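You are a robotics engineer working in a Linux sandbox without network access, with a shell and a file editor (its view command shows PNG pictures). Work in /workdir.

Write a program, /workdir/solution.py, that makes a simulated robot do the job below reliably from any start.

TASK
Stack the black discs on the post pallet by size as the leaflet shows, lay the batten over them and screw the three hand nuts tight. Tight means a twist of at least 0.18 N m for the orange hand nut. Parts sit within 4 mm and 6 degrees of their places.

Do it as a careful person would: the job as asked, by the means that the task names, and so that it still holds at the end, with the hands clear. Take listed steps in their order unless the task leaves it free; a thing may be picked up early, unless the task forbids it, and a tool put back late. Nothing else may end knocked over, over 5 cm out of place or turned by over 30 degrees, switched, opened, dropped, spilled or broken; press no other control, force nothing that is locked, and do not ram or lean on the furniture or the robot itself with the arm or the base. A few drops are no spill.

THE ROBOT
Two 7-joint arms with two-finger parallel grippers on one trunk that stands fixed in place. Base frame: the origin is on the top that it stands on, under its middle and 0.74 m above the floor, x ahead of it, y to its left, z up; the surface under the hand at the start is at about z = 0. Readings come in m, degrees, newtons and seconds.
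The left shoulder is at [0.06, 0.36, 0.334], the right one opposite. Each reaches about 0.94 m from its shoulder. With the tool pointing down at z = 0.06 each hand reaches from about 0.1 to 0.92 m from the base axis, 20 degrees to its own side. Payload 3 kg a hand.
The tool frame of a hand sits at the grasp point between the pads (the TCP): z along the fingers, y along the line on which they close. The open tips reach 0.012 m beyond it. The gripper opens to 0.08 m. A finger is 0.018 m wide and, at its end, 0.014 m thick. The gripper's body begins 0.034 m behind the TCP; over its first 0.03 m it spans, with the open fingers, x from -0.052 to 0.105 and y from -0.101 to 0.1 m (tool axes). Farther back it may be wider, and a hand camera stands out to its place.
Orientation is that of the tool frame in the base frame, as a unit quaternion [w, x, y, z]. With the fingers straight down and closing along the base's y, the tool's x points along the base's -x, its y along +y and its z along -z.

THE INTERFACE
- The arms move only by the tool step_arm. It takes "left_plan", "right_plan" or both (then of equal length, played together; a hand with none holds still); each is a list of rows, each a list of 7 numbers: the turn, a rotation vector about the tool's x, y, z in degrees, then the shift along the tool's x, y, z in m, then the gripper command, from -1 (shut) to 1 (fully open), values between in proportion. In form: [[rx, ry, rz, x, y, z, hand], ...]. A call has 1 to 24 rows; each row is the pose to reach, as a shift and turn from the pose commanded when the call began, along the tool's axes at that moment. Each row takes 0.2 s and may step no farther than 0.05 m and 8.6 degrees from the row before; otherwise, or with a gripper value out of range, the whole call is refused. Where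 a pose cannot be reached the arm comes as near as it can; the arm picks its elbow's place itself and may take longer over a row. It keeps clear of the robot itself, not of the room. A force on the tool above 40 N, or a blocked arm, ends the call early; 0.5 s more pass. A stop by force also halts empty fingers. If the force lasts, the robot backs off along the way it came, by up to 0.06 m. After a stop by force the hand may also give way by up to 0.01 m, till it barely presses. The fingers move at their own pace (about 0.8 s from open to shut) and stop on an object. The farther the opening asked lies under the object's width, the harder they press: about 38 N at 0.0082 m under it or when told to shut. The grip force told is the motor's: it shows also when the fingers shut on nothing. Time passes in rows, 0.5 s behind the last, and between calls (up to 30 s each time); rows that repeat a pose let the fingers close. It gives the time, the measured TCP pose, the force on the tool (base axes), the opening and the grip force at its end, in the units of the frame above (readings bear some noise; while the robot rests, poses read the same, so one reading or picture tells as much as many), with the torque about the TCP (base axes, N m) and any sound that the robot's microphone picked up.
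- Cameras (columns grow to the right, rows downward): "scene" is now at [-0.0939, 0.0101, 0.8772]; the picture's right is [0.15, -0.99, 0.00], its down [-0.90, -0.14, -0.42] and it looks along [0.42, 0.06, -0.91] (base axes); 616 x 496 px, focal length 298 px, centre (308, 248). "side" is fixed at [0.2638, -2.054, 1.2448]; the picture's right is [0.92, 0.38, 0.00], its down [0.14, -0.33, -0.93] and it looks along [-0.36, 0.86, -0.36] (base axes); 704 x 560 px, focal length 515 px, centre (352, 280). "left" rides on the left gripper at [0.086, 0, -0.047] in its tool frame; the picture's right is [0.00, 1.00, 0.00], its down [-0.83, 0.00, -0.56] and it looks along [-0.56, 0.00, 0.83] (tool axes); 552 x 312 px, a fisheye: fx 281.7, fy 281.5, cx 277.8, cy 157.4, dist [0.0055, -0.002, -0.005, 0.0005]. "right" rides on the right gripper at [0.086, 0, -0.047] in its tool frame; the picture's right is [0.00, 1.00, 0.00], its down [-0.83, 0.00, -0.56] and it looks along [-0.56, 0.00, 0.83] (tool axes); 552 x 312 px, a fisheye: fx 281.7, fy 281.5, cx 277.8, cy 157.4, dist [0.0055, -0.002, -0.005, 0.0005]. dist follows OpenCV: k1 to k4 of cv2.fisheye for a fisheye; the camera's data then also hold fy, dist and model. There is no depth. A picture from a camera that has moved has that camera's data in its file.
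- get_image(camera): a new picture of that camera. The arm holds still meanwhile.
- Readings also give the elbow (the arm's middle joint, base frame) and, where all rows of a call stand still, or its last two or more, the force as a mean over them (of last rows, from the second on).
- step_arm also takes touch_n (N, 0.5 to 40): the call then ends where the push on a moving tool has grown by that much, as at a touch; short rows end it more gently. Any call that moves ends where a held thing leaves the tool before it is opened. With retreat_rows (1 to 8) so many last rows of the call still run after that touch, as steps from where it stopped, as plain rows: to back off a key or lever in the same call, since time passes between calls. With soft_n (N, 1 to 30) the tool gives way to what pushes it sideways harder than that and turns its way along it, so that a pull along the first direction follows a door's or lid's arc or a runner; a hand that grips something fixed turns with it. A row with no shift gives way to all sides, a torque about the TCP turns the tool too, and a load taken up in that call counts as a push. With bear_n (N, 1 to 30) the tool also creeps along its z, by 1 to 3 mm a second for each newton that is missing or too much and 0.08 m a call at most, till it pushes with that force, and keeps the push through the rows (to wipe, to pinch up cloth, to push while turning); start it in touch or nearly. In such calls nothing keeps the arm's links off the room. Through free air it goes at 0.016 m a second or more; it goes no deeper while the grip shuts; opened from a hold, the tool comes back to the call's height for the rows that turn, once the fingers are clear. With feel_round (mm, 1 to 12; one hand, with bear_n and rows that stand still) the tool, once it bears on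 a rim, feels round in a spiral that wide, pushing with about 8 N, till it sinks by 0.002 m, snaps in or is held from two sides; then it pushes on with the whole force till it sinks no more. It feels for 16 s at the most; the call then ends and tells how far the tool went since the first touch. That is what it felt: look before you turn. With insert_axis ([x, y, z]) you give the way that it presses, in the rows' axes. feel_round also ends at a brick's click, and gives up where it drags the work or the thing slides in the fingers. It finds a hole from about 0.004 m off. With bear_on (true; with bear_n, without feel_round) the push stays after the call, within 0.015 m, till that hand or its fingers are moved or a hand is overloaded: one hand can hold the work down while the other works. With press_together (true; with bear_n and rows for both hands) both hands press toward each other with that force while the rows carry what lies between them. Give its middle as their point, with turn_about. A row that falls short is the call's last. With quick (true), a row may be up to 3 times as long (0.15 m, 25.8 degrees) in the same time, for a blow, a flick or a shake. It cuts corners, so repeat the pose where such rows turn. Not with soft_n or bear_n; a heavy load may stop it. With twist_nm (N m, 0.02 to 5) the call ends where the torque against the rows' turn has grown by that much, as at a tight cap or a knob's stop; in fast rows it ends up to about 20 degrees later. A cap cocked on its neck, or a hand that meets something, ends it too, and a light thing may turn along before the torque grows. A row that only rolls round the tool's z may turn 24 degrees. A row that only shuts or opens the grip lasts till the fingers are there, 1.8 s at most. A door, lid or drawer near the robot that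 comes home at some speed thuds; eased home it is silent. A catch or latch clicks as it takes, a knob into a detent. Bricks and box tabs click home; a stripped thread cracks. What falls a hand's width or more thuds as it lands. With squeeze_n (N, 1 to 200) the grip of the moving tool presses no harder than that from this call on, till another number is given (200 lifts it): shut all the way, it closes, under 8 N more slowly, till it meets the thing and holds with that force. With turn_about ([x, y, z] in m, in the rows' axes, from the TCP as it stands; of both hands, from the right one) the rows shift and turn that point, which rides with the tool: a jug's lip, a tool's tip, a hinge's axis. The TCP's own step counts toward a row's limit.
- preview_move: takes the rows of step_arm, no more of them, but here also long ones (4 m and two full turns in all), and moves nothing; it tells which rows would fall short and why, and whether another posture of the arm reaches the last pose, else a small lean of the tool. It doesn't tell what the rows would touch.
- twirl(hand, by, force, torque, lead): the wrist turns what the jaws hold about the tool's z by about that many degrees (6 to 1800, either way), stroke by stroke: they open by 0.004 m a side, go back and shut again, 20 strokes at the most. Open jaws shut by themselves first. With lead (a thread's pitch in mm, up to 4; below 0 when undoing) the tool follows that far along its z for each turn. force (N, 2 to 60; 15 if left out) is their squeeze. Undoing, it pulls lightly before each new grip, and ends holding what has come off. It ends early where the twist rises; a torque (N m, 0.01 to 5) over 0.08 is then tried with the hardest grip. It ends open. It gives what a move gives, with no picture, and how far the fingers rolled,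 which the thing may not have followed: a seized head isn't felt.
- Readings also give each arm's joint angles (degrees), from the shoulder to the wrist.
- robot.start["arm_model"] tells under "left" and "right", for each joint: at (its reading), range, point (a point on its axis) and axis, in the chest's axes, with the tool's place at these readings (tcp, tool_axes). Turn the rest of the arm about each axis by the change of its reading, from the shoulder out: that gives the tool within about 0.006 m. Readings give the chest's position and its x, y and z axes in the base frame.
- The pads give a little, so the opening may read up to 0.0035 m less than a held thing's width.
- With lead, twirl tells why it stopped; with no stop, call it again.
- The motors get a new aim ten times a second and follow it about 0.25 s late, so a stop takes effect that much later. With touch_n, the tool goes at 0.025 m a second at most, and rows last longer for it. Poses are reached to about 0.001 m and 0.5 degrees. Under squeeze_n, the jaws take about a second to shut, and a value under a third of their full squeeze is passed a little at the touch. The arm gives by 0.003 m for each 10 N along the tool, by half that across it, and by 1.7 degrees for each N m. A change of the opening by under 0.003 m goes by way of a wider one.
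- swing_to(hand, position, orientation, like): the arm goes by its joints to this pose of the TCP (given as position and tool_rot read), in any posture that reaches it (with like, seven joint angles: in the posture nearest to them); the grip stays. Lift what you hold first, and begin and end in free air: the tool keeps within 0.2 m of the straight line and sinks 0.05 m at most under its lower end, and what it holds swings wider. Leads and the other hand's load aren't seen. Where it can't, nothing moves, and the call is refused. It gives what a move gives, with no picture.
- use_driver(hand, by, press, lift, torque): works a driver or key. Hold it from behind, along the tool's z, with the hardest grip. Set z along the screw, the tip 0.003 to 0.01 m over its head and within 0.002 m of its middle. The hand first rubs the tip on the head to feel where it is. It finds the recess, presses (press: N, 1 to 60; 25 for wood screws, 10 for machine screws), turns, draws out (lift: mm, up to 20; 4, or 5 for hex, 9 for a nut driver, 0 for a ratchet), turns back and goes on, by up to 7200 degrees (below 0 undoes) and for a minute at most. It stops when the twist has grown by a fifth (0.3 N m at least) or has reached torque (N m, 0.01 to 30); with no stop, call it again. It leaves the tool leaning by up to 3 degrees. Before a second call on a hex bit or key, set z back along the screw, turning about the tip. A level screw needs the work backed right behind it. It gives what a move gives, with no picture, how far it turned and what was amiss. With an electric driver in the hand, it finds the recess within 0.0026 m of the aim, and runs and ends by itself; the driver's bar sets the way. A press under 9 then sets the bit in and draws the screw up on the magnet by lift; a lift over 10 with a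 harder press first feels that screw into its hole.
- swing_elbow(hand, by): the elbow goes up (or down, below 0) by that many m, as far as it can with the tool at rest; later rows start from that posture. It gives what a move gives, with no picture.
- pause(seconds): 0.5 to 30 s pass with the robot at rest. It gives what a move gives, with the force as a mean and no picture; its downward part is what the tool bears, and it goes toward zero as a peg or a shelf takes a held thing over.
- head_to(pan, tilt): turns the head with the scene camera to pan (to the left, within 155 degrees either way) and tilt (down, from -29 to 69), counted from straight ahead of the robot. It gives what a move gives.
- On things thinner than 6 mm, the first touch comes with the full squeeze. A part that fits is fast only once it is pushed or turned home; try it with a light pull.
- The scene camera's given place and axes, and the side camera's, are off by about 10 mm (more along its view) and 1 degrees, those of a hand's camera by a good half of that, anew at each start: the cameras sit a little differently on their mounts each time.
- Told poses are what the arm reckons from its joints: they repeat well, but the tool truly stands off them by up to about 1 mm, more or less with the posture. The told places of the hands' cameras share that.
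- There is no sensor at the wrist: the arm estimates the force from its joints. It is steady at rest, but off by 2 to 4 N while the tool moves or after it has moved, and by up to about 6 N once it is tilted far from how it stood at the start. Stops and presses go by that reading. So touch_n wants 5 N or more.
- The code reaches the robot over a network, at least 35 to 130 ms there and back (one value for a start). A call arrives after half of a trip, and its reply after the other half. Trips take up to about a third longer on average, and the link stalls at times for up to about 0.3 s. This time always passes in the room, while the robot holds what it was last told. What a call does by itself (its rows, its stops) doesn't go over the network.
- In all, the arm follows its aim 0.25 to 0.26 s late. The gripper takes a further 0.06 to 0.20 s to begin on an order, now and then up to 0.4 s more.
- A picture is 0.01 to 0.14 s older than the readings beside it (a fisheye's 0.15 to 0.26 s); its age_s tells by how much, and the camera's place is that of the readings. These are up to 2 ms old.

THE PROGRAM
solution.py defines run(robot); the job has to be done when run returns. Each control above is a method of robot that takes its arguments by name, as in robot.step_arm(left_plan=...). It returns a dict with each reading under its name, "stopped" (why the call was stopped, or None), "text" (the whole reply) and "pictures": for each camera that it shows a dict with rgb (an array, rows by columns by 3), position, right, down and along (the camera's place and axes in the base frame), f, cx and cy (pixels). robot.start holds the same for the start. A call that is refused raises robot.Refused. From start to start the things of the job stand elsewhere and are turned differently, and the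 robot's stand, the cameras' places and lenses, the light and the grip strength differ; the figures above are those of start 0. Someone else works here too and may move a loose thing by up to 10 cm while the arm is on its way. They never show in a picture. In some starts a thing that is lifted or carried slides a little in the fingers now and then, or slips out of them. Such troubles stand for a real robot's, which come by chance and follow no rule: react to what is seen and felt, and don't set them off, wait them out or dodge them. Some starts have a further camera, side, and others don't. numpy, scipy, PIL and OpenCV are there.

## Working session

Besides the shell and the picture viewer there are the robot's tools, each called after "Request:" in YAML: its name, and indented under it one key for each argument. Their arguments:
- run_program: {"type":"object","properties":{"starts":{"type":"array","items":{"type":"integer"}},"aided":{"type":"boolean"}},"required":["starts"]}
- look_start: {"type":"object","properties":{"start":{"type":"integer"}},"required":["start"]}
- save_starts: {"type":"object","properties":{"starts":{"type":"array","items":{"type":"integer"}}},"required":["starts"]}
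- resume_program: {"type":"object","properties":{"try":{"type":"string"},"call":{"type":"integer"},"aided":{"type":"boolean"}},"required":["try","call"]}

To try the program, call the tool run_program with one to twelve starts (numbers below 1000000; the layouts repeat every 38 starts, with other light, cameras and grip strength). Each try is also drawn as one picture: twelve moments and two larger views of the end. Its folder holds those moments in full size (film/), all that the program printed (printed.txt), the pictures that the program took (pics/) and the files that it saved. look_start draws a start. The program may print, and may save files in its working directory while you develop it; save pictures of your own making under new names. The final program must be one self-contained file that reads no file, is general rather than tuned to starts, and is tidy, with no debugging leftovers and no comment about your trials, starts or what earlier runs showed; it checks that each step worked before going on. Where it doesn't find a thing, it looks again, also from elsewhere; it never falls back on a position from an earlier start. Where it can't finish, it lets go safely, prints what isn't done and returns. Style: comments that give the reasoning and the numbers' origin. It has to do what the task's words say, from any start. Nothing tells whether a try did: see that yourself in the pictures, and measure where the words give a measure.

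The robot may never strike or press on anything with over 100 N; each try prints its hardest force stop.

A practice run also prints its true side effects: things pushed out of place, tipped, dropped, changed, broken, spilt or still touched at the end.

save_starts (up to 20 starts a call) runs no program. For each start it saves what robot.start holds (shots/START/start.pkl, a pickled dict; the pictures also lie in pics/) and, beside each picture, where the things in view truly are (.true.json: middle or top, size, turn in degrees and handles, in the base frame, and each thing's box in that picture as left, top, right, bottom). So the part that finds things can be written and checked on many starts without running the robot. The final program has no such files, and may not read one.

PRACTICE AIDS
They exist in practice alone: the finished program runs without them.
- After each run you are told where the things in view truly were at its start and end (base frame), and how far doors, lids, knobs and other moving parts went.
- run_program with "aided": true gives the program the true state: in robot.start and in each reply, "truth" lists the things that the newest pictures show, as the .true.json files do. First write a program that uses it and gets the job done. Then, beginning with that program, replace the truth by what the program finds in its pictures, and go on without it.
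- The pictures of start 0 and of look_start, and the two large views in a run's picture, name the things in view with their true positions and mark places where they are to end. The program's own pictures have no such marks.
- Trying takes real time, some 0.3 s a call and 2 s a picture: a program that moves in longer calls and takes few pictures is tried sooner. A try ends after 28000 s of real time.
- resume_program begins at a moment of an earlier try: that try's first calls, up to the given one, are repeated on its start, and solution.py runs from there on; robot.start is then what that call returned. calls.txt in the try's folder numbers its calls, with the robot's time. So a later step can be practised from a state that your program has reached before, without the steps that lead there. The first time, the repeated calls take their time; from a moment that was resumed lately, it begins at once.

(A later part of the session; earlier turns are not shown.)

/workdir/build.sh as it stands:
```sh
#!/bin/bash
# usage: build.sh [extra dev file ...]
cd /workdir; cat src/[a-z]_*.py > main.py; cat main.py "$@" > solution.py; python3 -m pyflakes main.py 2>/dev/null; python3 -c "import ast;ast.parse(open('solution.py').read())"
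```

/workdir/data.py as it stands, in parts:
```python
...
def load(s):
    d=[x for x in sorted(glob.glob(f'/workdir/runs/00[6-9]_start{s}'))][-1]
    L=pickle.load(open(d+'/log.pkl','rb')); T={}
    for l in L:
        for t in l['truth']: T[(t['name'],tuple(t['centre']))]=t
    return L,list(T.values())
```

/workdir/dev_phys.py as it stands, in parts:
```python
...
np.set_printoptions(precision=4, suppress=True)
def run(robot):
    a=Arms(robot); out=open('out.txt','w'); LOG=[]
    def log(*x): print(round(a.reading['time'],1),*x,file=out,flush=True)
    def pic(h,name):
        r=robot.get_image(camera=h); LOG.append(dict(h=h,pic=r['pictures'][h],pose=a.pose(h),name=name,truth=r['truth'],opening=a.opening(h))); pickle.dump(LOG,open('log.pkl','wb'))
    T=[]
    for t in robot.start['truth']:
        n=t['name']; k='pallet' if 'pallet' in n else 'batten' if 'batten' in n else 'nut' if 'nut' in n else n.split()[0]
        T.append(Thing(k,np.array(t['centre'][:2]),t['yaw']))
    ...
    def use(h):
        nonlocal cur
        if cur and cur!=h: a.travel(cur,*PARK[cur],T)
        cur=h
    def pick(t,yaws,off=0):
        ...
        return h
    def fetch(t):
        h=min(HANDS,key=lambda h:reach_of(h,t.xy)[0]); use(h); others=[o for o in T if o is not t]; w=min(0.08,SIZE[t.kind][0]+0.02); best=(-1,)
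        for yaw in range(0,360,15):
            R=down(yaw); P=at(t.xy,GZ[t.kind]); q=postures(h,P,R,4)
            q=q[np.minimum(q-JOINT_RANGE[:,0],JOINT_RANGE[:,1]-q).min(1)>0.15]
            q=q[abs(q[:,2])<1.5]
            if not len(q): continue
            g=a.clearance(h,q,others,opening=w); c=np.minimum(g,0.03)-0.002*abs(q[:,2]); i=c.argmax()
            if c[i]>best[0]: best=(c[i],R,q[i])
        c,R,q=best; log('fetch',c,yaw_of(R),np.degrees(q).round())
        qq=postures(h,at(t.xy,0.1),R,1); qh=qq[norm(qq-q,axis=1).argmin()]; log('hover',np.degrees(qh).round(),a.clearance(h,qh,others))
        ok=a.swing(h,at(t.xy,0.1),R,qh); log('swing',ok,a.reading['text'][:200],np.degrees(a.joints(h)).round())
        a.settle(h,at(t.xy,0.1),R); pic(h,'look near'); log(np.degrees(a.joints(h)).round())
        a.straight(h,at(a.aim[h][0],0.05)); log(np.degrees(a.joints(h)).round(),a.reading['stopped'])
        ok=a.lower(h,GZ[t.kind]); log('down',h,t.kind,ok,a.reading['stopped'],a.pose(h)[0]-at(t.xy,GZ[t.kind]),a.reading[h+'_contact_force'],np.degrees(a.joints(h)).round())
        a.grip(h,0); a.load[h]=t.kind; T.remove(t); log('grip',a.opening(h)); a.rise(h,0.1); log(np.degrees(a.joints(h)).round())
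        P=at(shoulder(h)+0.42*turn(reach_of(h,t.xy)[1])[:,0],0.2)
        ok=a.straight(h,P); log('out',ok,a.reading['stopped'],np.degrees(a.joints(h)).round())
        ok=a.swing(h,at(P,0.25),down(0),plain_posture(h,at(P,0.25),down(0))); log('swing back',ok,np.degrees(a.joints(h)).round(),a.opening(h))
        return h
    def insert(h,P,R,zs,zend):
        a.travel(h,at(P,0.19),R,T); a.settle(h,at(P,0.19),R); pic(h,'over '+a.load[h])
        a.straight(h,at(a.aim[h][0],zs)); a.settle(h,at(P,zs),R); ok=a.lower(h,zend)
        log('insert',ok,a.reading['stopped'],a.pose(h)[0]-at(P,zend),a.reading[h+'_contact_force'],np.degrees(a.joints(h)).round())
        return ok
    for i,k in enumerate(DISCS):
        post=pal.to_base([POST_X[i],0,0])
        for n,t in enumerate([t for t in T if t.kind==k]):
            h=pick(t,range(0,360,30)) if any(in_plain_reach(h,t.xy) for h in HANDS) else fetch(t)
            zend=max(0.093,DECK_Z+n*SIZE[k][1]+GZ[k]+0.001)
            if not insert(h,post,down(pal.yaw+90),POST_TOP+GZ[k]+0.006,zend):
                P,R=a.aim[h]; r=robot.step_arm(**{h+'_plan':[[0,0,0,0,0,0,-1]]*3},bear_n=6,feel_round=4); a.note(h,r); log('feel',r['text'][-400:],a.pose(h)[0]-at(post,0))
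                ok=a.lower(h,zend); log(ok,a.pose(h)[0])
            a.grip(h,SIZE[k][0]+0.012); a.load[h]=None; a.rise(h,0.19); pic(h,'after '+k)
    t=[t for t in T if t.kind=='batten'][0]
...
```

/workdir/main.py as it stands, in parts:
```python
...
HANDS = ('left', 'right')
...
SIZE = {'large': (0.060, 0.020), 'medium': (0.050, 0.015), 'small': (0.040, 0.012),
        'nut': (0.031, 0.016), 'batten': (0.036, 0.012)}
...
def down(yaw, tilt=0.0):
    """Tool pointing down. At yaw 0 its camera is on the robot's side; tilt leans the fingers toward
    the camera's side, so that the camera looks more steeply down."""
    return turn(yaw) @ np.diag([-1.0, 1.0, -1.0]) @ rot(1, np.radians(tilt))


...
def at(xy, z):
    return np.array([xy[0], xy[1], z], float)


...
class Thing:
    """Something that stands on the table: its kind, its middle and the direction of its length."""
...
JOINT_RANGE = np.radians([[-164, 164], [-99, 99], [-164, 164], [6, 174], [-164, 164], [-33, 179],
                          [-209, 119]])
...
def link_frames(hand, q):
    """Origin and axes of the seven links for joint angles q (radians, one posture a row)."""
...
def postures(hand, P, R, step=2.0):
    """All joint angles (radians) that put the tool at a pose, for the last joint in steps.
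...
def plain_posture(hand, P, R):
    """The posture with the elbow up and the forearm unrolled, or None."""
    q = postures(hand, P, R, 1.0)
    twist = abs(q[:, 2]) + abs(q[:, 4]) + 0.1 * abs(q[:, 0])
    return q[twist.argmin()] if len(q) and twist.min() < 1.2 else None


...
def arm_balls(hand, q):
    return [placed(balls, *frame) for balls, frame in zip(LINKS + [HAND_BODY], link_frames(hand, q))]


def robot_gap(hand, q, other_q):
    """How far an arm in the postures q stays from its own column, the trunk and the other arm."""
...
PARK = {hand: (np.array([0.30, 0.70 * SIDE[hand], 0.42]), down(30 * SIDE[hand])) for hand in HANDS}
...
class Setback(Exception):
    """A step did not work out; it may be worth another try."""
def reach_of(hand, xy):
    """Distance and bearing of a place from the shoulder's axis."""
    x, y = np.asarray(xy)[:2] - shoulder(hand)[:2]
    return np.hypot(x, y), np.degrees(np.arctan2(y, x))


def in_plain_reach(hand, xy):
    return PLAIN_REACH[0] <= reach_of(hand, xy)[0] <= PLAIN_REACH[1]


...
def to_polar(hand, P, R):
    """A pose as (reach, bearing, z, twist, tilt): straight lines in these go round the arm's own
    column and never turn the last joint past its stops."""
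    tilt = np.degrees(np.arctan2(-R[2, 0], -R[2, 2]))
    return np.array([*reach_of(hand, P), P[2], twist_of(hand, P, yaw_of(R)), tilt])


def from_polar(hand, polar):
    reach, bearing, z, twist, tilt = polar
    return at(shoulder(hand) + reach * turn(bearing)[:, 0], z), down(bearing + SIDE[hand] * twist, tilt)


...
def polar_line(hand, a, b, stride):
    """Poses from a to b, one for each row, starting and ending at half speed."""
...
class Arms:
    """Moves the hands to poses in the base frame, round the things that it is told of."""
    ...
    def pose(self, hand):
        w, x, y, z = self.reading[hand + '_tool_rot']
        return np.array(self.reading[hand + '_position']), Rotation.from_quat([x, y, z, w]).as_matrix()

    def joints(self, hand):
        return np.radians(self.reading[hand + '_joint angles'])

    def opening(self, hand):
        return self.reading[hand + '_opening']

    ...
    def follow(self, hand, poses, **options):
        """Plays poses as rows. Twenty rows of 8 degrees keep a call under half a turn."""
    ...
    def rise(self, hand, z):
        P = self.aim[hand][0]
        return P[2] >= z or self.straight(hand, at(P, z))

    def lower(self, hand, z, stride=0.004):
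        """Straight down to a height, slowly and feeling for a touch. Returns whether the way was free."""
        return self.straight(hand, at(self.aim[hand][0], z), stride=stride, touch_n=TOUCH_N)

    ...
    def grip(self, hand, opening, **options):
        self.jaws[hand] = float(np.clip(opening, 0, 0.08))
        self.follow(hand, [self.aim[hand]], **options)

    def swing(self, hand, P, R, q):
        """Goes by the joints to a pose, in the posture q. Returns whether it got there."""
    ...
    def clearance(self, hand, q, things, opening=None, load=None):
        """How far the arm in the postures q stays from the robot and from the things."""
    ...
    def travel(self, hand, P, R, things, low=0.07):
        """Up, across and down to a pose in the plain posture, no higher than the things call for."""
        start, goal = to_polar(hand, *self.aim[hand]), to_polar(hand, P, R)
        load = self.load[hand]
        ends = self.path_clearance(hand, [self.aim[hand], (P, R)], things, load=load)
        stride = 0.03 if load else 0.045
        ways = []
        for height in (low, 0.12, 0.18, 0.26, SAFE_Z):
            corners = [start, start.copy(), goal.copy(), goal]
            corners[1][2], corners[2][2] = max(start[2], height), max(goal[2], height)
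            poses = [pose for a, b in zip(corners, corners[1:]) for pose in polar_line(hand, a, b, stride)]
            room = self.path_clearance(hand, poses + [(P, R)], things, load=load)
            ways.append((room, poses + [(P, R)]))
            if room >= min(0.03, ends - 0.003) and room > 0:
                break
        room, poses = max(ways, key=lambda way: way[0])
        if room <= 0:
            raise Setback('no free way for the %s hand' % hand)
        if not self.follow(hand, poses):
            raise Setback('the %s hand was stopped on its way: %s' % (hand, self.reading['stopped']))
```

```bash
cd /workdir && cat > t3.py <<'E'
from main import *
np.set_printoptions(precision=3,suppress=True,linewidth=150)
h='left'; oq=plain_posture('right',*PARK['right'])
def best(r,z,yaw,tilt,fam):
    P=np.array([0.06+r,0.36,z]); q=postures(h,P,down(yaw,tilt),2); q=q[q[:,1]>0]
    q=q[(abs(q[:,4])>1.5) if fam=='A' else (abs(q[:,4])<1.5)]
    if not len(q): return '      -      '
    B=np.concatenate(arm_balls(h,q)[2:],-2)
    g=np.minimum(robot_gap(h,q,oq),(B[...,2]-B[...,3]).min(-1)+0.01); lim=np.degrees(np.minimum(q-JOINT_RANGE[:,0],JOINT_RANGE[:,1]-q).min(1))
    i=(np.minimum(g*1000,25)+np.minimum(lim,10)*2).argmax()
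    return '%3d/%2d q5%4d'%(g[i]*1000,lim[i],np.degrees(q[i,4]))+' '
for fam,yaw,tilt in (('A',180,0),('A',180,10),('A',180,-10),('A',0,0),('B',0,15),('B',0,30),('B',0,38),('B',180,-20),('B',180,-25),('B',45,25)):
    print(fam,yaw,tilt)
    for z in (0.018,0.05,0.09):
        print('  ',z,*[best(r,z,yaw,tilt,fam) for r in (0.115,0.13,0.145,0.17,0.2,0.24,0.28)])
E
python3 t3.py
```

```text
A 180 0
   0.018  -6/ 1 q5-161    7/ 3 q5-160   22/ 6 q5-157   46/ 9 q5-154   60/10 q5-132   60/10 q5-107   60/10 q5-105 
   0.05       -        13/ 2 q5 161   28/ 4 q5-158   53/ 7 q5-156   83/10 q5-137   81/10 q5-106   92/10 q5-115 
   0.09       -       -14/ 0 q5-162  -19/ 2 q5-160   -9/ 6 q5-156   27/10 q5-144   73/10 q5-134  119/10 q5-153 
A 180 10
   0.018       -             -             -        17/ 0 q5 163   34/ 7 q5 155   48/10 q5-137   54/10 q5-119 
   0.05       -             -             -       -18/ 1 q5 162   24/ 4 q5 159   51/10 q5-139   69/10 q5-114 
   0.09       -             -             -             -             -        25/10 q5-145   73/10 q5-112 
A 180 -10
   0.018   4/ 8 q5-154   18/10 q5 153   32/10 q5-139   49/10 q5-120   49/10 q5-110   49/10 q5-133   49/13 q5 -99 
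   0.05   7/ 6 q5-157   22/ 8 q5 154   37/10 q5-151   62/10 q5-127   81/10 q5-135   81/ 8 q5-154   81/12 q5 -87 
   0.09 -15/ 4 q5 159    3/ 6 q5-157   21/ 8 q5-155   52/ 8 q5-154   91/ 6 q5-156   56/ 3 q5 -85  121/ 0 q5-162 
A 0 0
   0.018 -53/ 1 q5 161  -38/ 3 q5 160  -25/ 6 q5 157   -2/ 9 q5 154   26/10 q5 153   59/11 q5 152   60/11 q5 152 
   0.05       -       -38/ 2 q5 161  -23/ 4 q5 158    1/ 7 q5 156   31/11 q5 152   71/10 q5 153   92/10 q5 153 
   0.09       -       -38/ 0 q5 162  -23/ 2 q5 160   -9/ 6 q5 156   31/10 q5 153   71/10 q5 153  111/10 q5 153 
B 0 15
   0.018       -             -             -             -        49/ 4 q5 -84   50/10 q5 -78   50/16 q5  78 
   0.05       -             -             -             -        45/ 1 q5 -80   82/ 8 q5 -81   36/14 q5  79 
   0.09       -             -             -             -             -        72/ 6 q5 -79   32/12 q5  68 
B 0 30
   0.018       -         1/ 1 q5 -80   16/ 4 q5 -84   36/ 8 q5 -80   32/12 q5  73   36/19 q5  75   36/20 q5  75 
   0.05       -             -        16/ 2 q5 -82   41/ 6 q5 -83   68/10 q5 -67   26/17 q5  72   38/12 q5  75 
   0.09       -             -         9/ 0 q5 -77   32/ 5 q5 -73   57/10 q5 -71   27/16 q5  63   42/15 q5  68 
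B 0 38
   0.018   0/ 5 q5 -81   14/ 7 q5 -85   28/10 q5 -82   28/12 q5  70   28/18 q5  72   28/13 q5  74   28/16 q5  70 
   0.05   0/ 3 q5 -82   14/ 5 q5 -78   29/ 7 q5 -76   53/10 q5 -64   35/15 q5  65   35/16 q5  69   60/12 q5  69 
   0.09  -7/ 1 q5 -73    6/ 3 q5 -71   19/ 6 q5 -69   39/10 q5 -65   29/13 q5  57   29/12 q5  65   62/10 q5  65 
B 180 -20
   0.018       -             -             -        31/ 2 q5 -83   31/ 6 q5 -81   31/10 q5 -56   31/11 q5  24 
   0.05       -             -             -             -        63/ 4 q5 -84   63/10 q5 -70   63/11 q5  24 
   0.09       -             -             -             -        54/ 3 q5 -78   86/10 q5 -74   73/10 q5  23 
B 180 -25
   0.018       -             -        22/ 1 q5 -80   22/ 5 q5 -83   22/ 9 q5 -80   22/ 9 q5  27   22/16 q5 -12 
   0.05       -             -             -        54/ 3 q5 -84   54/ 7 q5 -79   54/10 q5 -44   54/11 q5  23 
   0.09       -             -             -        48/ 1 q5 -81   73/ 6 q5 -76   87/10 q5 -50   85/11 q5  22 
B 45 25
   0.018       -             -             -        41/ 2 q5 -82   41/ 6 q5 -80   33/13 q5  81   41/19 q5  80 
   0.05       -             -             -             -        67/ 4 q5 -85   73/10 q5 -70   56/18 q5  82 
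   0.09       -             -             -             -        57/ 3 q5 -80   85/ 9 q5 -72   50/17 q5  80 
```

```bash
cd /workdir && python3 - <<'E'
s=open('dev_phys.py').read()
i=s.index('    def fetch(t):'); j=s.index('    def insert(')
s=s[:i]+'''    def fetch(t):
        h=min(HANDS,key=lambda h:reach_of(h,t.xy)[0]); use(h); others=[o for o in T if o is not t]; w=min(0.08,SIZE[t.kind][0]+0.02)
        r,b=reach_of(h,t.xy); J=lambda: np.degrees(a.joints(h)).round()
        def track(q,poses):
            out=[]
            for P,R in poses:
                c=postures(h,P,R,1); q=c[norm(c-q,axis=1).argmin()]; out.append(q)
            return np.array(out)
        tw=-180; pol=lambda r,b,z: np.array([r,b,z,tw,-15.])
        P,R=from_polar(h,pol(r,b,GZ[t.kind])); q=postures(h,P,R,2); q=q[(q[:,1]>0)&(abs(q[:,4])>1.5)]
        g=a.clearance(h,q,others,opening=w); lim=np.degrees(np.minimum(q-JOINT_RANGE[:,0],JOINT_RANGE[:,1]-q).min(1))
        q=q[(np.minimum(g*1000,25)+2*np.minimum(lim,12)).argmax()]; log('grasp q',np.degrees(q).round())
        sb=-22; sr=0.33
        way=polar_line(h,pol(r,b,GZ[t.kind]),pol(r,b,0.055),0.01)+polar_line(h,pol(r,b,0.055),pol(0.25,sb,0.065),0.01)+polar_line(h,pol(0.25,sb,0.065),pol(0.28,sb,0.11),0.01)
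        Q=track(q,way); log('entry',np.degrees(Q[-1]).round(),a.clearance(h,Q,others).min())
        a.grip(h,w)
        P,R=from_polar(h,np.array([0.36,sb,0.2,-90,0])); a.travel(h,P,R,T); q0=a.joints(h)
        line=np.linspace(q0,Q[-1],13); log('line',a.clearance(h,line,T),link_frames(h,line)[-1][0][:,2])
        for qq in line[4::4]:
            P,R=link_frames(h,qq)[-1]; ok=a.swing(h,P,R,qq); log('swing',ok,J(),np.degrees(qq).round())
        pic(h,'stage')
        for p0,p1 in ((pol(0.28,sb,0.11),pol(0.25,sb,0.065)),(pol(0.25,sb,0.065),pol(r,b,0.055))):
            ok=a.follow(h,polar_line(h,p0,p1,0.015)); log('go',ok,a.reading['stopped'],J(),a.pose(h)[0]-from_polar(h,p1)[0])
        pic(h,'look near')
        ok=a.lower(h,GZ[t.kind]); log('down',h,t.kind,ok,a.reading['stopped'],a.pose(h)[0]-at(t.xy,GZ[t.kind]),a.reading[h+'_contact_force'],J())
        a.grip(h,0); a.load[h]=t.kind; T.remove(t); log('grip',a.opening(h)); a.rise(h,0.055); log(J())
        ok=a.follow(h,polar_line(h,pol(r,b,0.055),pol(0.33,60,0.055),0.015)); log('out',ok,a.reading['stopped'],J())
        ok=a.lower(h,GZ[t.kind]+0.0005); log('set',ok,J()); a.grip(h,w); a.load[h]=None; t.xy=a.pose(h)[0][:2]; T.append(t)
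        ok=a.follow(h,polar_line(h,pol(0.33,60,0.02),pol(0.33,60,0.11),0.015)); log('up',ok,J())
        P,R=from_polar(h,np.array([0.36,60,0.2,-90,0])); line=np.linspace(a.joints(h),plain_posture(h,P,R),13); log('line',a.clearance(h,line,T),link_frames(h,line)[-1][0][:,2])
        for qq in line[4::4]:
            P,R=link_frames(h,qq)[-1]; ok=a.swing(h,P,R,qq); log('swing',ok,J(),np.degrees(qq).round())
        return pick(t,range(0,360,30))
'''+s[j:]
open('dev_phys.py','w').write(s)
E
./build.sh dev_phys.py; cat > last.sh <<'E'
#!/bin/bash
ls -d /workdir/runs/* | tail -1
E
chmod +x last.sh
```

```text
(no output)
```

Request:
run_program:
  starts: [0]
  aided: true

```text
start 0: the program crashed; ended at 27 s after 17 calls; force stops 0; side effects: none; picture: runs/012_start0/film.png
truly, at the start (base frame, m): post pallet middle [0.418, 0.099, 0.062], turned -82.0 degrees; large black disc middle [0.195, 0.408, 0.01], turned -44.0 degrees; large black disc middle [0.281, -0.154, 0.01], turned -141.0 degrees; large black disc middle [0.49, 0.328, 0.01], turned 36.0 degrees; medium black disc middle [0.361, -0.318, 0.008], turned -3.0 degrees; medium black disc middle [0.359, 0.372, 0.008], turned -158.0 degrees; medium black disc middle [0.528, -0.234, 0.008], turned 81.0 degrees; medium black disc middle [0.387, 0.571, 0.008], turned -15.0 degrees; small black disc middle [0.28, 0.507, 0.006], turned -12.0 degrees; small black disc middle [0.387, -0.192, 0.006], turned 93.0 degrees; small black disc middle [0.52, -0.124, 0.006], turned -114.0 degrees; small black disc middle [0.421, 0.449, 0.006], turned 146.0 degrees; small black disc middle [0.413, -0.417, 0.006], turned 137.0 degrees; clamp batten middle [0.182, 0.078, 0.006], turned -19.0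 degrees; orange hand nut middle [0.161, -0.024, 0.008], turned -89.0 degrees; orange hand nut middle [0.246, -0.061, 0.008], turned 72.0 degrees
truly, at the end (base frame, m): post pallet middle [0.418, 0.099, 0.062], turned -82.0 degrees; large black disc middle [0.195, 0.408, 0.01], turned -44.0 degrees; large black disc middle [0.281, -0.154, 0.01], turned -141.0 degrees; large black disc middle [0.49, 0.328, 0.01], turned 36.0 degrees; medium black disc middle [0.361, -0.318, 0.008], turned -3.0 degrees; medium black disc middle [0.359, 0.372, 0.008], turned -158.0 degrees; medium black disc middle [0.528, -0.234, 0.008], turned 81.0 degrees; medium black disc middle [0.387, 0.571, 0.008], turned -15.0 degrees; small black disc middle [0.28, 0.507, 0.006], turned -12.0 degrees; small black disc middle [0.387, -0.192, 0.006], turned 93.0 degrees; small black disc middle [0.52, -0.124, 0.006], turned -114.0 degrees; small black disc middle [0.421, 0.449, 0.006], turned 146.0 degrees; small black disc middle [0.413, -0.417, 0.006], turned 137.0 degrees; clamp batten middle [0.182, 0.078, 0.006], turned -19.0 degrees; orange hand nut middle [0.161, -0.024, 0.008], turned -89.0 degrees; orange hand nut middle [0.246, -0.061, 0.008], turned 72.0 degrees
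Traceback (most recent call last):
  File "solution.py", line 514, in run
    h=pick(t,range(0,360,30)) if any(in_plain_reach(h,t.xy) for h in HANDS) else fetch(t)
                                                                                 ~~~~~^^^
  File "solution.py", line 499, in fetch
    ok=a.follow(h,polar_line(h,pol(r,b,0.055),pol(0.33,60,0.055),0.015)); log('out',ok,a.reading['stopped'],J())
  File "solution.py", line 354, in follow
    reading = self.robot.step_arm(**{hand + '_plan': np.array(rows).tolist()}, **options)
Refused: row 1 steps farther than a row can; nothing moved
```

```bash
cd /workdir && cat $(./last.sh)/out.txt | cut -c1-260
```

```text
9.9 grasp q [   0.   26.  -33.  162. -134.  -15.  -59.]
9.9 entry [  93.  -40.  -85.  164.  -54.   55. -142.] -0.019844353340933107
15.4 line [ 0.0689  0.0718  0.0727  0.0717  0.0686  0.0634  0.0561  0.0469  0.0363
  0.03    0.035   0.0212 -0.0015] [0.1998 0.2029 0.2042 0.2036 0.2009 0.1962 0.1893 0.1804 0.1696 0.1569
 0.1426 0.1269 0.11  ]
16.8 swing True [  55.  -27.  -38.  162.  -24.   44. -103.] [  54.  -27.  -38.  162.  -24.   44. -103.]
18.2 swing True [  72.  -32.  -60.  163.  -37.   49. -124.] [  73.  -33.  -61.  163.  -39.   50. -123.]
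19.6 swing True [  92.  -38.  -84.  164.  -52.   54. -143.] [  93.  -40.  -85.  164.  -54.   55. -142.]
21.8 go True None [ 101.  -12.  -90.  170.  -32.   29. -159.] [ 0.0004 -0.0002  0.    ]
23.0 go False None [  90.  -13.  -86.  173.  -35.   28. -157.] [ 0.0908 -0.1152  0.0087]
24.6 down left large False None [ 0.0909 -0.115   0.0277] [-2.5, -4.2, 2.5] [ 124.   -6. -115.  173.  -21.   21. -166.]
26.2 grip 0.0
27.0 [ 103.   -5.  -92.  174.  -16.   22. -169.]
```

```bash
cd /workdir && cat > t3.py <<'E'
from main import *
import pickle
np.set_printoptions(precision=3,suppress=True,linewidth=150)
class Rb: start=pickle.load(open('shots/0/start.pkl','rb'))
a=Arms(Rb); a.reading['right_joint angles']=np.degrees(plain_posture('right',*PARK['right']))
h='left'
def chain(poses):
    cost=None; S=[]; back=[]
    for P,R in poses:
        q=postures(h,P,R,2); q=q[(q[:,1]>0)&(abs(q[:,4])>1.6)&(abs(q[:,2])<1.5)]
        if not len(q): return None
        g=a.clearance(h,q,[],opening=0.08); lim=np.degrees(np.minimum(q-JOINT_RANGE[:,0],JOINT_RANGE[:,1]-q).min(1))
        c=(25-np.minimum(g*1000,25))**2/100+(12-np.minimum(lim,12))**2/25
        if S:
            d=((q[:,None]-S[-1][None])**2).sum(-1)*10+cost; back.append(d.argmin(1)); c=c+d.min(1)
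        cost=c; S.append(q)
    i=cost.argmin(); out=[S[-1][i]]
    for q,b in zip(S[-2::-1],back[::-1]): i=b[i]; out.append(q[i])
    return np.array(out[::-1])
for r in (0.114,0.143):
  for tw in (-180,-150):
    pol=lambda r,b,z: np.array([r,b,z,tw,-15.])
    way=[from_polar(h,pol(r,20,0.016))]+polar_line(h,pol(r,20,0.016),pol(r,20,0.05),0.02)+polar_line(h,pol(r,20,0.05),pol(0.34,20,0.055),0.04)+polar_line(h,pol(0.34,20,0.055),pol(0.34,20,0.016),0.04)
    Q=chain(way); print(r,tw)
    if Q is None: continue
    for q,g,(P,R) in zip(Q,a.clearance(h,Q,[],opening=0.08),way): print('  ',to_polar(h,P,R)[[0,2]],np.degrees(q).round(),round(g,3))
    for t0 in (-180,-90,0):
        q0=plain_posture(h,*from_polar(h,np.array([0.38,20,0.25,t0,0]))); line=np.linspace(q0,Q[7],9)
        print(t0,a.clearance(h,line,[]),link_frames(h,line)[-1][0][:,2])
E
python3 t3.py
```

```text
0.114 -180
0.114 -150
0.143 -180
0.143 -150
```

```bash
cd /workdir && cat > t4.py <<'E'
from main import *
np.set_printoptions(precision=3,suppress=True,linewidth=150)
h='left'; oq=plain_posture('right',*PARK['right'])
for tilt in (0,-15):
  for z in (0.016,0.055):
    for r in (0.114,0.143,0.18,0.22,0.26,0.30,0.34):
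        q=postures(h,*from_polar(h,np.array([r,0,z,-180,tilt])),1); q=np.degrees(q[(q[:,1]>0)&(q[:,4]>-1e-3)&(abs(q[:,2])<1.6)])
        lim=np.minimum(q-np.degrees(JOINT_RANGE[:,0]),np.degrees(JOINT_RANGE[:,1])-q).min(1); q=q[lim>4]
        print(tilt,z,r,np.unique((q[:,4]/10).round().astype(int)*10), q[q[:,4].argsort()[[0,-1]]].round().tolist() if len(q) else '')
E
python3 t4.py
```

```text
0 0.016 0.114 [] 
0 0.016 0.143 [150 160] [[35.0, 17.0, -13.0, 170.0, 149.0, 7.0, 53.0], [19.0, 17.0, -6.0, 168.0, 160.0, 5.0, 34.0]]
0 0.016 0.18 [130 140 150 160] [[58.0, 19.0, -30.0, 170.0, 125.0, 12.0, 84.0], [10.0, 19.0, -0.0, 162.0, 160.0, 0.0, 30.0]]
0 0.016 0.22 [110 120 130 140 150 160] [[90.0, 33.0, -56.0, 170.0, 109.0, 28.0, 108.0], [3.0, 21.0, 4.0, 155.0, 160.0, -5.0, 27.0]]
0 0.016 0.26 [ 80 100 110 120 130 140 150 160] [[-31.0, 26.0, 45.0, 165.0, 78.0, -18.0, 114.0], [-2.0, 24.0, 8.0, 148.0, 160.0, -9.0, 25.0]]
0 0.016 0.3 [  0  10  20  30 100 110 120 130 140 150 160] [[0.0, 17.0, 0.0, 169.0, 0.0, -6.0, -180.0], [-5.0, 27.0, 10.0, 140.0, 159.0, -14.0, 24.0]]
0 0.016 0.34 [  0  10  20  30 110 120 130 140 150 160] [[0.0, 18.0, 0.0, 163.0, 0.0, -1.0, -180.0], [-8.0, 31.0, 12.0, 133.0, 160.0, -18.0, 22.0]]
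0 0.055 0.114 [] 
0 0.055 0.143 [] 
0 0.055 0.18 [130 140 150 160] [[-17.0, 8.0, 38.0, 170.0, 129.0, -6.0, 71.0], [-7.0, 9.0, 16.0, 164.0, 160.0, -8.0, 29.0]]
0 0.055 0.22 [100 110 120 130 140 150 160] [[-54.0, 22.0, 71.0, 170.0, 97.0, -21.0, 98.0], [-10.0, 13.0, 18.0, 157.0, 159.0, -11.0, 27.0]]
0 0.055 0.26 [100 110 120 130 140 150 160] [[-54.0, 30.0, 67.0, 160.0, 103.0, -28.0, 86.0], [-12.0, 17.0, 18.0, 150.0, 160.0, -15.0, 25.0]]
0 0.055 0.3 [110 120 130 140 150 160] [[-47.0, 31.0, 59.0, 150.0, 113.0, -29.0, 72.0], [-13.0, 21.0, 18.0, 142.0, 160.0, -19.0, 23.0]]
0 0.055 0.34 [  0  10  20  30 130 140 150 160] [[0.0, 8.0, 0.0, 165.0, 0.0, 6.0, -180.0], [-14.0, 25.0, 18.0, 134.0, 160.0, -23.0, 22.0]]
-15 0.016 0.114 [120 130 140 150 160] [[-12.0, 23.0, 32.0, 170.0, 120.0, -8.0, 80.0], [-4.0, 25.0, 12.0, 162.0, 160.0, -9.0, 28.0]]
-15 0.016 0.143 [100 110 120 130 140 150 160] [[-45.0, 38.0, 57.0, 169.0, 98.0, -29.0, 95.0], [-7.0, 26.0, 13.0, 157.0, 160.0, -13.0, 26.0]]
-15 0.016 0.18 [110 120 130 140 150 160] [[-41.0, 37.0, 51.0, 160.0, 112.0, -28.0, 77.0], [-10.0, 28.0, 15.0, 151.0, 159.0, -18.0, 25.0]]
-15 0.016 0.22 [130 140 150 160] [[-34.0, 37.0, 43.0, 149.0, 128.0, -29.0, 58.0], [-12.0, 31.0, 17.0, 144.0, 160.0, -23.0, 23.0]]
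-15 0.016 0.26 [  0  10  20  30 150 160] [[0.0, 13.0, 0.0, 168.0, 0.0, 14.0, -180.0], [-14.0, 34.0, 18.0, 136.0, 160.0, -27.0, 22.0]]
-15 0.016 0.3 [ 0 10 20 30] [[0.0, 15.0, 0.0, 161.0, 0.0, 18.0, -180.0], [41.0, 19.0, -31.0, 159.0, 34.0, 22.0, -204.0]]
-15 0.016 0.34 [ 0 10 20 30] [[0.0, 18.0, 0.0, 154.0, 0.0, 22.0, -180.0], [41.0, 23.0, -33.0, 153.0, 34.0, 27.0, -204.0]]
-15 0.055 0.114 [130 140 150 160] [[-44.0, 22.0, 59.0, 170.0, 131.0, -20.0, 65.0], [-19.0, 17.0, 27.0, 165.0, 160.0, -16.0, 28.0]]
-15 0.055 0.143 [120 130 140 150 160] [[-53.0, 31.0, 66.0, 167.0, 121.0, -29.0, 73.0], [-20.0, 19.0, 26.0, 160.0, 160.0, -19.0, 26.0]]
-15 0.055 0.18 [130 140 150 160] [[-44.0, 29.0, 55.0, 158.0, 133.0, -29.0, 56.0], [-21.0, 22.0, 26.0, 153.0, 160.0, -23.0, 25.0]]
-15 0.055 0.22 [150 160] [[-28.0, 27.0, 35.0, 147.0, 151.0, -29.0, 33.0], [-21.0, 25.0, 26.0, 146.0, 159.0, -28.0, 24.0]]
-15 0.055 0.26 [ 0 10 20 30 40] [[-0.0, 2.0, 0.0, 170.0, 0.0, 23.0, -180.0], [84.0, 13.0, -73.0, 168.0, 35.0, 28.0, -204.0]]
-15 0.055 0.3 [ 0 10 20 30] [[-0.0, 6.0, 0.0, 163.0, 0.0, 26.0, -180.0], [72.0, 16.0, -62.0, 161.0, 34.0, 31.0, -204.0]]
-15 0.055 0.34 [ 0 10 20 30] [[0.0, 10.0, 0.0, 156.0, 0.0, 29.0, -180.0], [63.0, 20.0, -55.0, 154.0, 34.0, 34.0, -204.0]]
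```

```bash
cd /workdir && cat >> src/c_motion.py <<'E'
    def contorted(self, hand, P, R, hover_z, things, opening):
        """The best posture of any kind for going down to a pose: (clearance, merit, posture above it)."""
        def rated(z):
            q = postures(hand, at(P, z), R, 3.0)
            play = np.minimum(q - JOINT_RANGE[:, 0], JOINT_RANGE[:, 1] - q).min(1)
            keep = (play > 0.05) & (abs(q[:, 2]) < 1.6)
            q, play = q[keep], play[keep]
            room = self.clearance(hand, q, things, opening) if len(q) else np.zeros(0)
            return q, room, np.minimum(room, 0.03) + 0.1 * np.minimum(play, 0.2)

        (low, low_room, low_merit), (high, high_room, high_merit) = rated(P[2]), rated(hover_z)
        if not (len(low) and len(high)):
            return -1.0, -1.0, None
        # The rows go from the one posture to the other only if these are much alike.
        merit = np.minimum(low_merit[:, None], high_merit) - 0.03 * norm(low[:, None] - high, axis=2)
        i, j = np.unravel_index(merit.argmax(), merit.shape)
        return min(low_room[i], high_room[j]), merit[i, j], high[j]

    def joint_way(self, hand, start, goal, things, opening, load):
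        """Postures that lead from start to a cramped goal, by the roomiest of many detours near it."""
        detours = goal + np.random.default_rng(0).normal(0, 0.25, (150, 7))
        detours = detours.clip(JOINT_RANGE[:, 0] + 0.1, JOINT_RANGE[:, 1] - 0.1)
        ways = np.concatenate([np.linspace(start, detours, 13, axis=1)[:, 1:],
                               np.linspace(detours, goal, 7, axis=1)[:, 1:]], 1)
        room = np.array([self.clearance(hand, way, things, opening, load) for way in ways])
        room = np.minimum(room, link_frames(hand, ways)[-1][0][..., 2] - 0.03)
        best = (((0.06 - room).clip(0) ** 3).sum(1) + 1e-5 * norm(detours - goal, axis=1)).argmin()
        if room[best].min() < 0.002:
            raise Setback('no free way to a cramped place')
        return [start, *ways[best, 3:12:4], goal]

    def swing_through(self, hand, way):
        """Swings from posture to posture; short swings keep to the line that was checked."""
        return all(self.swing(hand, *link_frames(hand, q)[-1], q) for q in way)


E
python3 - <<'E'
s=open('/workdir/src/c_motion.py').read()
s=s.replace("""            raise Setback('the %s hand was stopped on its way: %s' % (hand, self.reading['stopped']))


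    def contorted""","""            raise Setback('the %s hand was stopped on its way: %s' % (hand, self.reading['stopped']))

    def contorted""")
open('/workdir/src/c_motion.py','w').write(s)
s=open('/workdir/dev_phys.py').read()
i=s.index('    def fetch(t):'); j=s.index('    def insert(')
s=s[:i]+'''    def fetch(t):
        h=min(HANDS,key=lambda h:reach_of(h,t.xy)[0]); use(h); others=[o for o in T if o is not t]; w=min(0.08,SIZE[t.kind][0]+0.02)
        r,b=reach_of(h,t.xy); J=lambda: np.degrees(a.joints(h)).round(); P=at(t.xy,GZ[t.kind])
        room,merit,q,yaw,tilt=max((a.contorted(h,P,down(y,tl),0.055,others,w)+(y,tl) for y in range(0,360,20) for tl in (0,-10,-20,20,30)),key=lambda c:c[1])
        log('plan',room,merit,np.degrees(q).round(),yaw,tilt)
        a.grip(h,w); S=from_polar(h,np.array([0.40,b,0.25,-90,0])); a.travel(h,*S,T)
        way=a.joint_way(h,a.joints(h),q,T,w,t.kind)
        for qq in way[1:]:
            ok=a.swing_through(h,[qq]); log('swing',ok,J(),np.degrees(qq).round(),a.pose(h)[0],a.clearance(h,qq,T))
        pic(h,'look near')
        ok=a.lower(h,GZ[t.kind]); log('down',h,t.kind,ok,a.reading['stopped'],a.pose(h)[0]-P,a.reading[h+'_contact_force'],J())
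        a.grip(h,0); a.load[h]=t.kind; T.remove(t); log('grip',a.opening(h)); a.rise(h,0.055); log(J())
        ok=a.swing_through(h,way[-2::-1]); log('back',ok,J(),a.opening(h))
        P,R=from_polar(h,np.array([0.36,62,0.06,-150,tilt])); a.travel(h,P,R,T); log(J())
        ok=a.lower(h,GZ[t.kind]+0.0005); log('set',ok,J()); a.grip(h,w); a.load[h]=None; t.xy=a.pose(h)[0][:2]; T.append(t); a.rise(h,0.1)
        return pick(t,range(0,360,30))
'''+s[j:]
open('/workdir/dev_phys.py','w').write(s)
E
./build.sh dev_phys.py
cat > t2.py <<'E'
from main import *
import json,time,pickle
np.set_printoptions(precision=3,suppress=True)
A=json.load(open('things.json'))
def things(s): return [Thing(k,np.array(xy),y) for k,xy,y,_ in A[str(s)]]
class Rb: start=pickle.load(open('shots/0/start.pkl','rb'))
a=Arms(Rb)
for h in HANDS: a.reading[h+'_joint angles']=np.degrees(plain_posture(h,*PARK[h]))
for s in (0,10,20,36):
    T=things(s)
    for t in T:
        r={h:reach_of(h,t.xy)[0] for h in HANDS}
        if t.kind in('pallet','leaflet') or any(in_plain_reach(h,t.xy) for h in HANDS): continue
        h=min(r,key=r.get); others=[o for o in T if o is not t]; w=min(0.08,SIZE[t.kind][0]+0.02); P=at(t.xy,0.016); t0=time.time()
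        room,merit,q,yaw,tilt=max((a.contorted(h,P,down(y,tl),0.055,others,w)+(y,tl) for y in range(0,360,20) for tl in (0,-10,-20,20,30)),key=lambda c:c[1])
        t1=time.time(); q0=plain_posture(h,*from_polar(h,np.array([0.40,reach_of(h,t.xy)[1],0.25,-90,0])))
        way=a.joint_way(h,q0,q,T,w,t.kind)
        print(s,t.kind,round(r[h],3),round(room,3),round(merit,3),np.degrees(q).round(),yaw,tilt,a.clearance(h,np.array(way),T),round(t1-t0,1),round(time.time()-t1,1))
E
python3 t2.py
```

```text
0 large 0.143 0.028 0.034 [ -31.   13.   -8.  165. -155.  -13.   -4.] 240 -10 [0.111 0.1   0.089 0.06  0.032] 1.8 1.6
0 medium 0.299 0.034 0.045 [ -47.   27.   22.  143. -152.  -20. -133.] 100 20 [0.111 0.129 0.1   0.131 0.038] 5.3 1.6
0 small 0.265 0.034 0.045 [ -75.   25.   18.  146. -152.  -22. -145.] 120 20 [0.111 0.131 0.15  0.165 0.044] 4.4 1.1
10 large 0.291 0.032 0.044 [ -24.   21.    4.  144. -152.  -19.   53.] 80 -10 [0.111 0.127 0.141 0.155 0.032] 5.2 1.6
10 medium 0.16 0.035 0.035 [ -14.   16.  -33.  161. -152.  -17.  -34.] 140 -10 [0.111 0.111 0.111 0.112 0.039] 2.0 1.5
10 nut 0.224 0.037 0.039 [-38.  20.  23. 151. 152. -23.  11.] 180 -10 [0.111 0.118 0.125 0.131 0.044] 3.4 1.6
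20 medium 0.267 0.034 0.044 [ 92.  83. -76. 158.  82.  87. -64.] 0 20 [0.111 0.083 0.059 0.091 0.038] 4.7 1.6
20 medium 0.128 0.02 0.031 [ -35.   20.  -14.  161. -156.  -21.  -13.] 240 -20 [0.111 0.1   0.089 0.058 0.032] 1.3 1.5
20 small 0.304 0.034 0.045 [ -43.   27.   24.  143. -150.  -18. -130.] 100 20 [0.106 0.086 0.056 0.098 0.044] 4.1 1.2
36 large 0.275 0.034 0.045 [ -93.   26.   22.  146. -152.  -20. -139.] 140 20 [0.111 0.132 0.15  0.166 0.032] 3.6 1.2
36 small 0.258 0.031 0.044 [ -54.   16.   20.  155. -151.   -9.   77.] 320 -10 [0.111 0.118 0.095 0.116 0.044] 3.3 1.4
36 nut 0.114 0.017 0.027 [ -54.   19.  -15.  164. -153.  -19.  -16.] 260 -20 [0.111 0.11  0.108 0.107 0.016] 1.0 1.2
```

Request:
run_program:
  starts: [0]
  aided: true

```text
start 0: the program crashed; ended at 32 s after 17 calls; force stops 0; side effects: dp large is still touched; picture: runs/013_start0/film.png
truly, at the start (base frame, m): post pallet middle [0.418, 0.099, 0.062], turned -82.0 degrees; large black disc middle [0.195, 0.408, 0.01], turned -44.0 degrees; large black disc middle [0.281, -0.154, 0.01], turned -141.0 degrees; large black disc middle [0.49, 0.328, 0.01], turned 36.0 degrees; medium black disc middle [0.361, -0.318, 0.008], turned -3.0 degrees; medium black disc middle [0.359, 0.372, 0.008], turned -158.0 degrees; medium black disc middle [0.528, -0.234, 0.008], turned 81.0 degrees; medium black disc middle [0.387, 0.571, 0.008], turned -15.0 degrees; small black disc middle [0.28, 0.507, 0.006], turned -12.0 degrees; small black disc middle [0.387, -0.192, 0.006], turned 93.0 degrees; small black disc middle [0.52, -0.124, 0.006], turned -114.0 degrees; small black disc middle [0.421, 0.449, 0.006], turned 146.0 degrees; small black disc middle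 [0.413, -0.417, 0.006], turned 137.0 degrees; clamp batten middle [0.182, 0.078, 0.006], turned -19.0 degrees; orange hand nut middle [0.161, -0.024, 0.008], turned -89.0 degrees; orange hand nut middle [0.246, -0.061, 0.008], turned 72.0 degrees
truly, at the end (base frame, m): post pallet middle [0.418, 0.099, 0.062], turned -82.0 degrees; large black disc middle [0.516, 0.323, 0.248], turned -82.0 degrees; large black disc middle [0.281, -0.154, 0.01], turned -141.0 degrees; large black disc middle [0.49, 0.328, 0.01], turned 36.0 degrees; medium black disc middle [0.361, -0.318, 0.008], turned -3.0 degrees; medium black disc middle [0.359, 0.372, 0.008], turned -158.0 degrees; medium black disc middle [0.528, -0.234, 0.008], turned 81.0 degrees; medium black disc middle [0.387, 0.571, 0.008], turned -15.0 degrees; small black disc middle [0.28, 0.507, 0.006], turned -12.0 degrees; small black disc middle [0.387, -0.192, 0.006], turned 93.0 degrees; small black disc middle [0.52, -0.124, 0.006], turned -114.0 degrees; small black disc middle [0.421, 0.449, 0.006], turned 146.0 degrees; small black disc middle [0.413, -0.417, 0.006], turned 137.0 degrees; clamp batten middle [0.182, 0.078, 0.006], turned -19.0 degrees; orange hand nut middle [0.161, -0.024, 0.008], turned -89.0 degrees; orange hand nut middle [0.246, -0.061, 0.008], turned 72.0 degrees
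Traceback (most recent call last):
  File "solution.py", line 532, in run
    h=pick(t,range(0,360,30)) if any(in_plain_reach(h,t.xy) for h in HANDS) else fetch(t)
                                                                                 ~~~~~^^^
  File "solution.py", line 521, in fetch
    P,R=from_polar(h,np.array([0.36,62,0.06,-150,tilt])); a.travel(h,P,R,T); log(J())
                                                          ~~~~~~~~^^^^^^^^^
  File "solution.py", line 433, in travel
    if not self.follow(hand, poses):
           ~~~~~~~~~~~^^^^^^^^^^^^^
  File "solution.py", line 354, in follow
    reading = self.robot.step_arm(**{hand + '_plan': np.array(rows).tolist()}, **options)
Refused: row 1 steps farther than a row can; nothing moved
```

```bash
cd /workdir; cat $(./last.sh)/out.txt | cut -c1-230
```

```text
10.0 plan 0.02380672691546361 0.03649481183365667 [ -7.  20.  10. 159. 154. -22.   8.] 160 -20
19.6 swing True [  5. -15. -14. 145.  40.  24. -54.] [  5. -15. -14. 145.  40.  24. -54.] [0.5724 0.4285 0.3279] 0.12449730895910072
21.7 swing True [ -1.  -8.   4. 138.  94.  -1. -30.] [ -2.  -8.   6. 138.  95.  -1. -31.] [0.6019 0.4192 0.335 ] 0.1257882937247015
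23.8 swing True [  7.  -1.   9. 132. 150. -25.  -5.] [-10.  -1.  25. 131. 151. -25.  -7.] [0.5089 0.3236 0.2552] 0.1226678785503526
25.3 swing True [ -7.  20.  10. 159. 154. -22.   8.] [ -7.  20.  10. 159. 154. -22.   8.] [0.1937 0.4085 0.055 ] 0.03158071242828276
27.7 down left large True None [ 0.0001  0.     -0.0008] [-1.1, -3.1, 2.2] [ -4.  28.   9. 157. 146. -17.  19.]
29.4 grip 0.0593
30.3 [-12.  21.  15. 160. 150. -23.  12.]
32.1 back False [ -6.  -1.  21. 131. 150. -25.  -6.] 0.0593
```

```bash
cd /workdir && tail -5 $(./last.sh)/calls.txt | cut -c1-400
```

```text
11 25.4 s get_image
12 27.7 s step_arm
13 29.4 s step_arm
14 30.3 s step_arm
15 32.1 s swing_to
```

```bash
cd /workdir && cat > dev_log.py <<'E'
import pickle
np.set_printoptions(precision=4, suppress=True, linewidth=200)
class Logged:
    """dev wrapper: logs every call"""
    def __init__(s,robot):
        s.r=robot; s.start=robot.start; s.Refused=robot.Refused; s.f=open('log.txt','w'); s.n=0; s.t=0
    def say(s,*x): print('   #',*x,file=s.f,flush=True)
    def __getattr__(s,name):
        def call(**kw):
            h=kw.get('hand') or kw.get('camera') or ('left' if 'left_plan' in kw else 'right')
            short={k:(len(v) if k.endswith('plan') else v) for k,v in kw.items() if k not in('position','orientation','like','hand','camera')}
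            try: r=getattr(s.r,name)(**kw)
            except s.Refused as e:
                print('REFUSED',name,h,np.array(kw.get('position',[])),np.array(kw.get('like',[])).round(),e,file=s.f,flush=True); raise
            s.n+=1
            if h+'_position' in r:
                print(s.n,round(r['time'],1),name,h[0],short,np.array(r[h+'_position']),'F',r[h+'_contact_force'],'w',r[h+'_opening'],np.array(r[h+'_joint angles']).round().astype(int),r['stopped'] or '',r.get('sound') or '',file=s.f,flush=True)
                if name=='twirl' or 'feel_round' in kw or 'twist_nm' in kw or 'sound' in r['text'] or 'short' in r['text']: s.say(' | '.join(l for l in r['text'].split('\n') if not l.startswith(('left_','right_','chest','head','time'))),r[h+'_wrist_torque'])
            else: print(s.n,name,h[0],file=s.f,flush=True)
            return r
        return call
E
sed -i 's/^def run(robot):$/def run(robot):\n    robot=Logged(robot)/' dev_phys.py && ./build.sh dev_log.py dev_phys.py
```

```text
(no output)
```

Request:
run_program:
  starts: [0]
  aided: true

```text
start 0: the program crashed; ended at 32 s after 17 calls; force stops 0; side effects: dp large is still touched; picture: runs/014_start0/film.png
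truly, at the start (base frame, m): post pallet middle [0.418, 0.099, 0.062], turned -82.0 degrees; large black disc middle [0.195, 0.408, 0.01], turned -44.0 degrees; large black disc middle [0.281, -0.154, 0.01], turned -141.0 degrees; large black disc middle [0.49, 0.328, 0.01], turned 36.0 degrees; medium black disc middle [0.361, -0.318, 0.008], turned -3.0 degrees; medium black disc middle [0.359, 0.372, 0.008], turned -158.0 degrees; medium black disc middle [0.528, -0.234, 0.008], turned 81.0 degrees; medium black disc middle [0.387, 0.571, 0.008], turned -15.0 degrees; small black disc middle [0.28, 0.507, 0.006], turned -12.0 degrees; small black disc middle [0.387, -0.192, 0.006], turned 93.0 degrees; small black disc middle [0.52, -0.124, 0.006], turned -114.0 degrees; small black disc middle [0.421, 0.449, 0.006], turned 146.0 degrees; small black disc middle [0.413, -0.417, 0.006], turned 137.0 degrees; clamp batten middle [0.182, 0.078, 0.006], turned -19.0 degrees; orange hand nut middle [0.161, -0.024, 0.008], turned -89.0 degrees; orange hand nut middle [0.246, -0.061, 0.008], turned 72.0 degrees
truly, at the end (base frame, m): post pallet middle [0.418, 0.099, 0.062], turned -82.0 degrees; large black disc middle [0.516, 0.323, 0.248], turned -82.0 degrees; large black disc middle [0.281, -0.154, 0.01], turned -141.0 degrees; large black disc middle [0.49, 0.328, 0.01], turned 36.0 degrees; medium black disc middle [0.361, -0.318, 0.008], turned -3.0 degrees; medium black disc middle [0.359, 0.372, 0.008], turned -158.0 degrees; medium black disc middle [0.528, -0.234, 0.008], turned 81.0 degrees; medium black disc middle [0.387, 0.571, 0.008], turned -15.0 degrees; small black disc middle [0.28, 0.507, 0.006], turned -12.0 degrees; small black disc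 middle [0.387, -0.192, 0.006], turned 93.0 degrees; small black disc middle [0.52, -0.124, 0.006], turned -114.0 degrees; small black disc middle [0.421, 0.449, 0.006], turned 146.0 degrees; small black disc middle [0.413, -0.417, 0.006], turned 137.0 degrees; clamp batten middle [0.182, 0.078, 0.006], turned -19.0 degrees; orange hand nut middle [0.161, -0.024, 0.008], turned -89.0 degrees; orange hand nut middle [0.246, -0.061, 0.008], turned 72.0 degrees
Traceback (most recent call last):
  File "solution.py", line 554, in run
    h=pick(t,range(0,360,30)) if any(in_plain_reach(h,t.xy) for h in HANDS) else fetch(t)
                                                                                 ~~~~~^^^
  File "solution.py", line 543, in fetch
    P,R=from_polar(h,np.array([0.36,62,0.06,-150,tilt])); a.travel(h,P,R,T); log(J())
                                                          ~~~~~~~~^^^^^^^^^
  File "solution.py", line 433, in travel
    if not self.follow(hand, poses):
           ~~~~~~~~~~~^^^^^^^^^^^^^
  File "solution.py", line 354, in follow
    reading = self.robot.step_arm(**{hand + '_plan': np.array(rows).tolist()}, **options)
  File "solution.py", line 483, in call
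    try: r=getattr(s.r,name)(**kw)
           ~~~~~~~~~~~~~~~~~^^^^^^
Refused: row 1 steps farther than a row can; nothing moved
```

```bash
cd /workdir && tail -6 $(./last.sh)/log.txt | cut -c1-400
```

```text
12 27.9 step_arm l {'left_plan': 9, 'touch_n': 7} [0.1949 0.4082 0.0202] F [-0.7, -2.4, 2.3] w 0.08 [ -2  28   7 157 150 -17  15]  
13 29.6 step_arm l {'left_plan': 1} [0.1953 0.4082 0.0201] F [-1.5, -2.1, 1.9] w 0.0593 [ -2  28   7 157 150 -17  15]  
14 30.5 step_arm l {'left_plan': 2} [0.1951 0.4083 0.0551] F [-0.9, -2.8, -0.5] w 0.0593 [ -9  21  12 159 153 -22  10]  
15 32.2 swing_to l {} [0.5091 0.3245 0.2553] F [-3.7, -0.4, -2.0] w 0.0593 [ -2  -1  17 131 151 -25  -7]  
REFUSED swing_to left [0.6016 0.4183 0.3343] [ -2.  -8.   6. 138.  95.  -0. -31.] it found no way there; nothing moved
REFUSED step_arm left [] [] row 1 steps farther than a row can; nothing moved
```

```bash
cd /workdir && cat > dev_t.py <<'E'
def run(robot):
    robot=Logged(robot); a=Arms(robot); h='left'; a.jaws[h]=0
    q0=a.joints(h); q1=np.radians([-2,-8,6,138,95,0,-31]); q2=np.radians([5,-15,-14,145,40,24,-54]); q3=plain_posture(h,*from_polar(h,np.array([0.40,20,0.25,-90,0])))
    for name,q in (('q1',q1),('q1 again',q1),('half',(q0+q1)/2),('q1',q1),('q2',q2),('q3',q3),('q0',q0),('q3',q3),('q0',q0),('q2',q2)):
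        P,R=link_frames(h,q)[-1]; t=a.reading['time']
        robot.say(name,'tilt',np.degrees(np.arccos(-R[2,2])).round(),a.swing(h,P,R,q),round(a.reading['time']-t,1))
E
./build.sh dev_log.py dev_t.py
```

```text
(no output)
```

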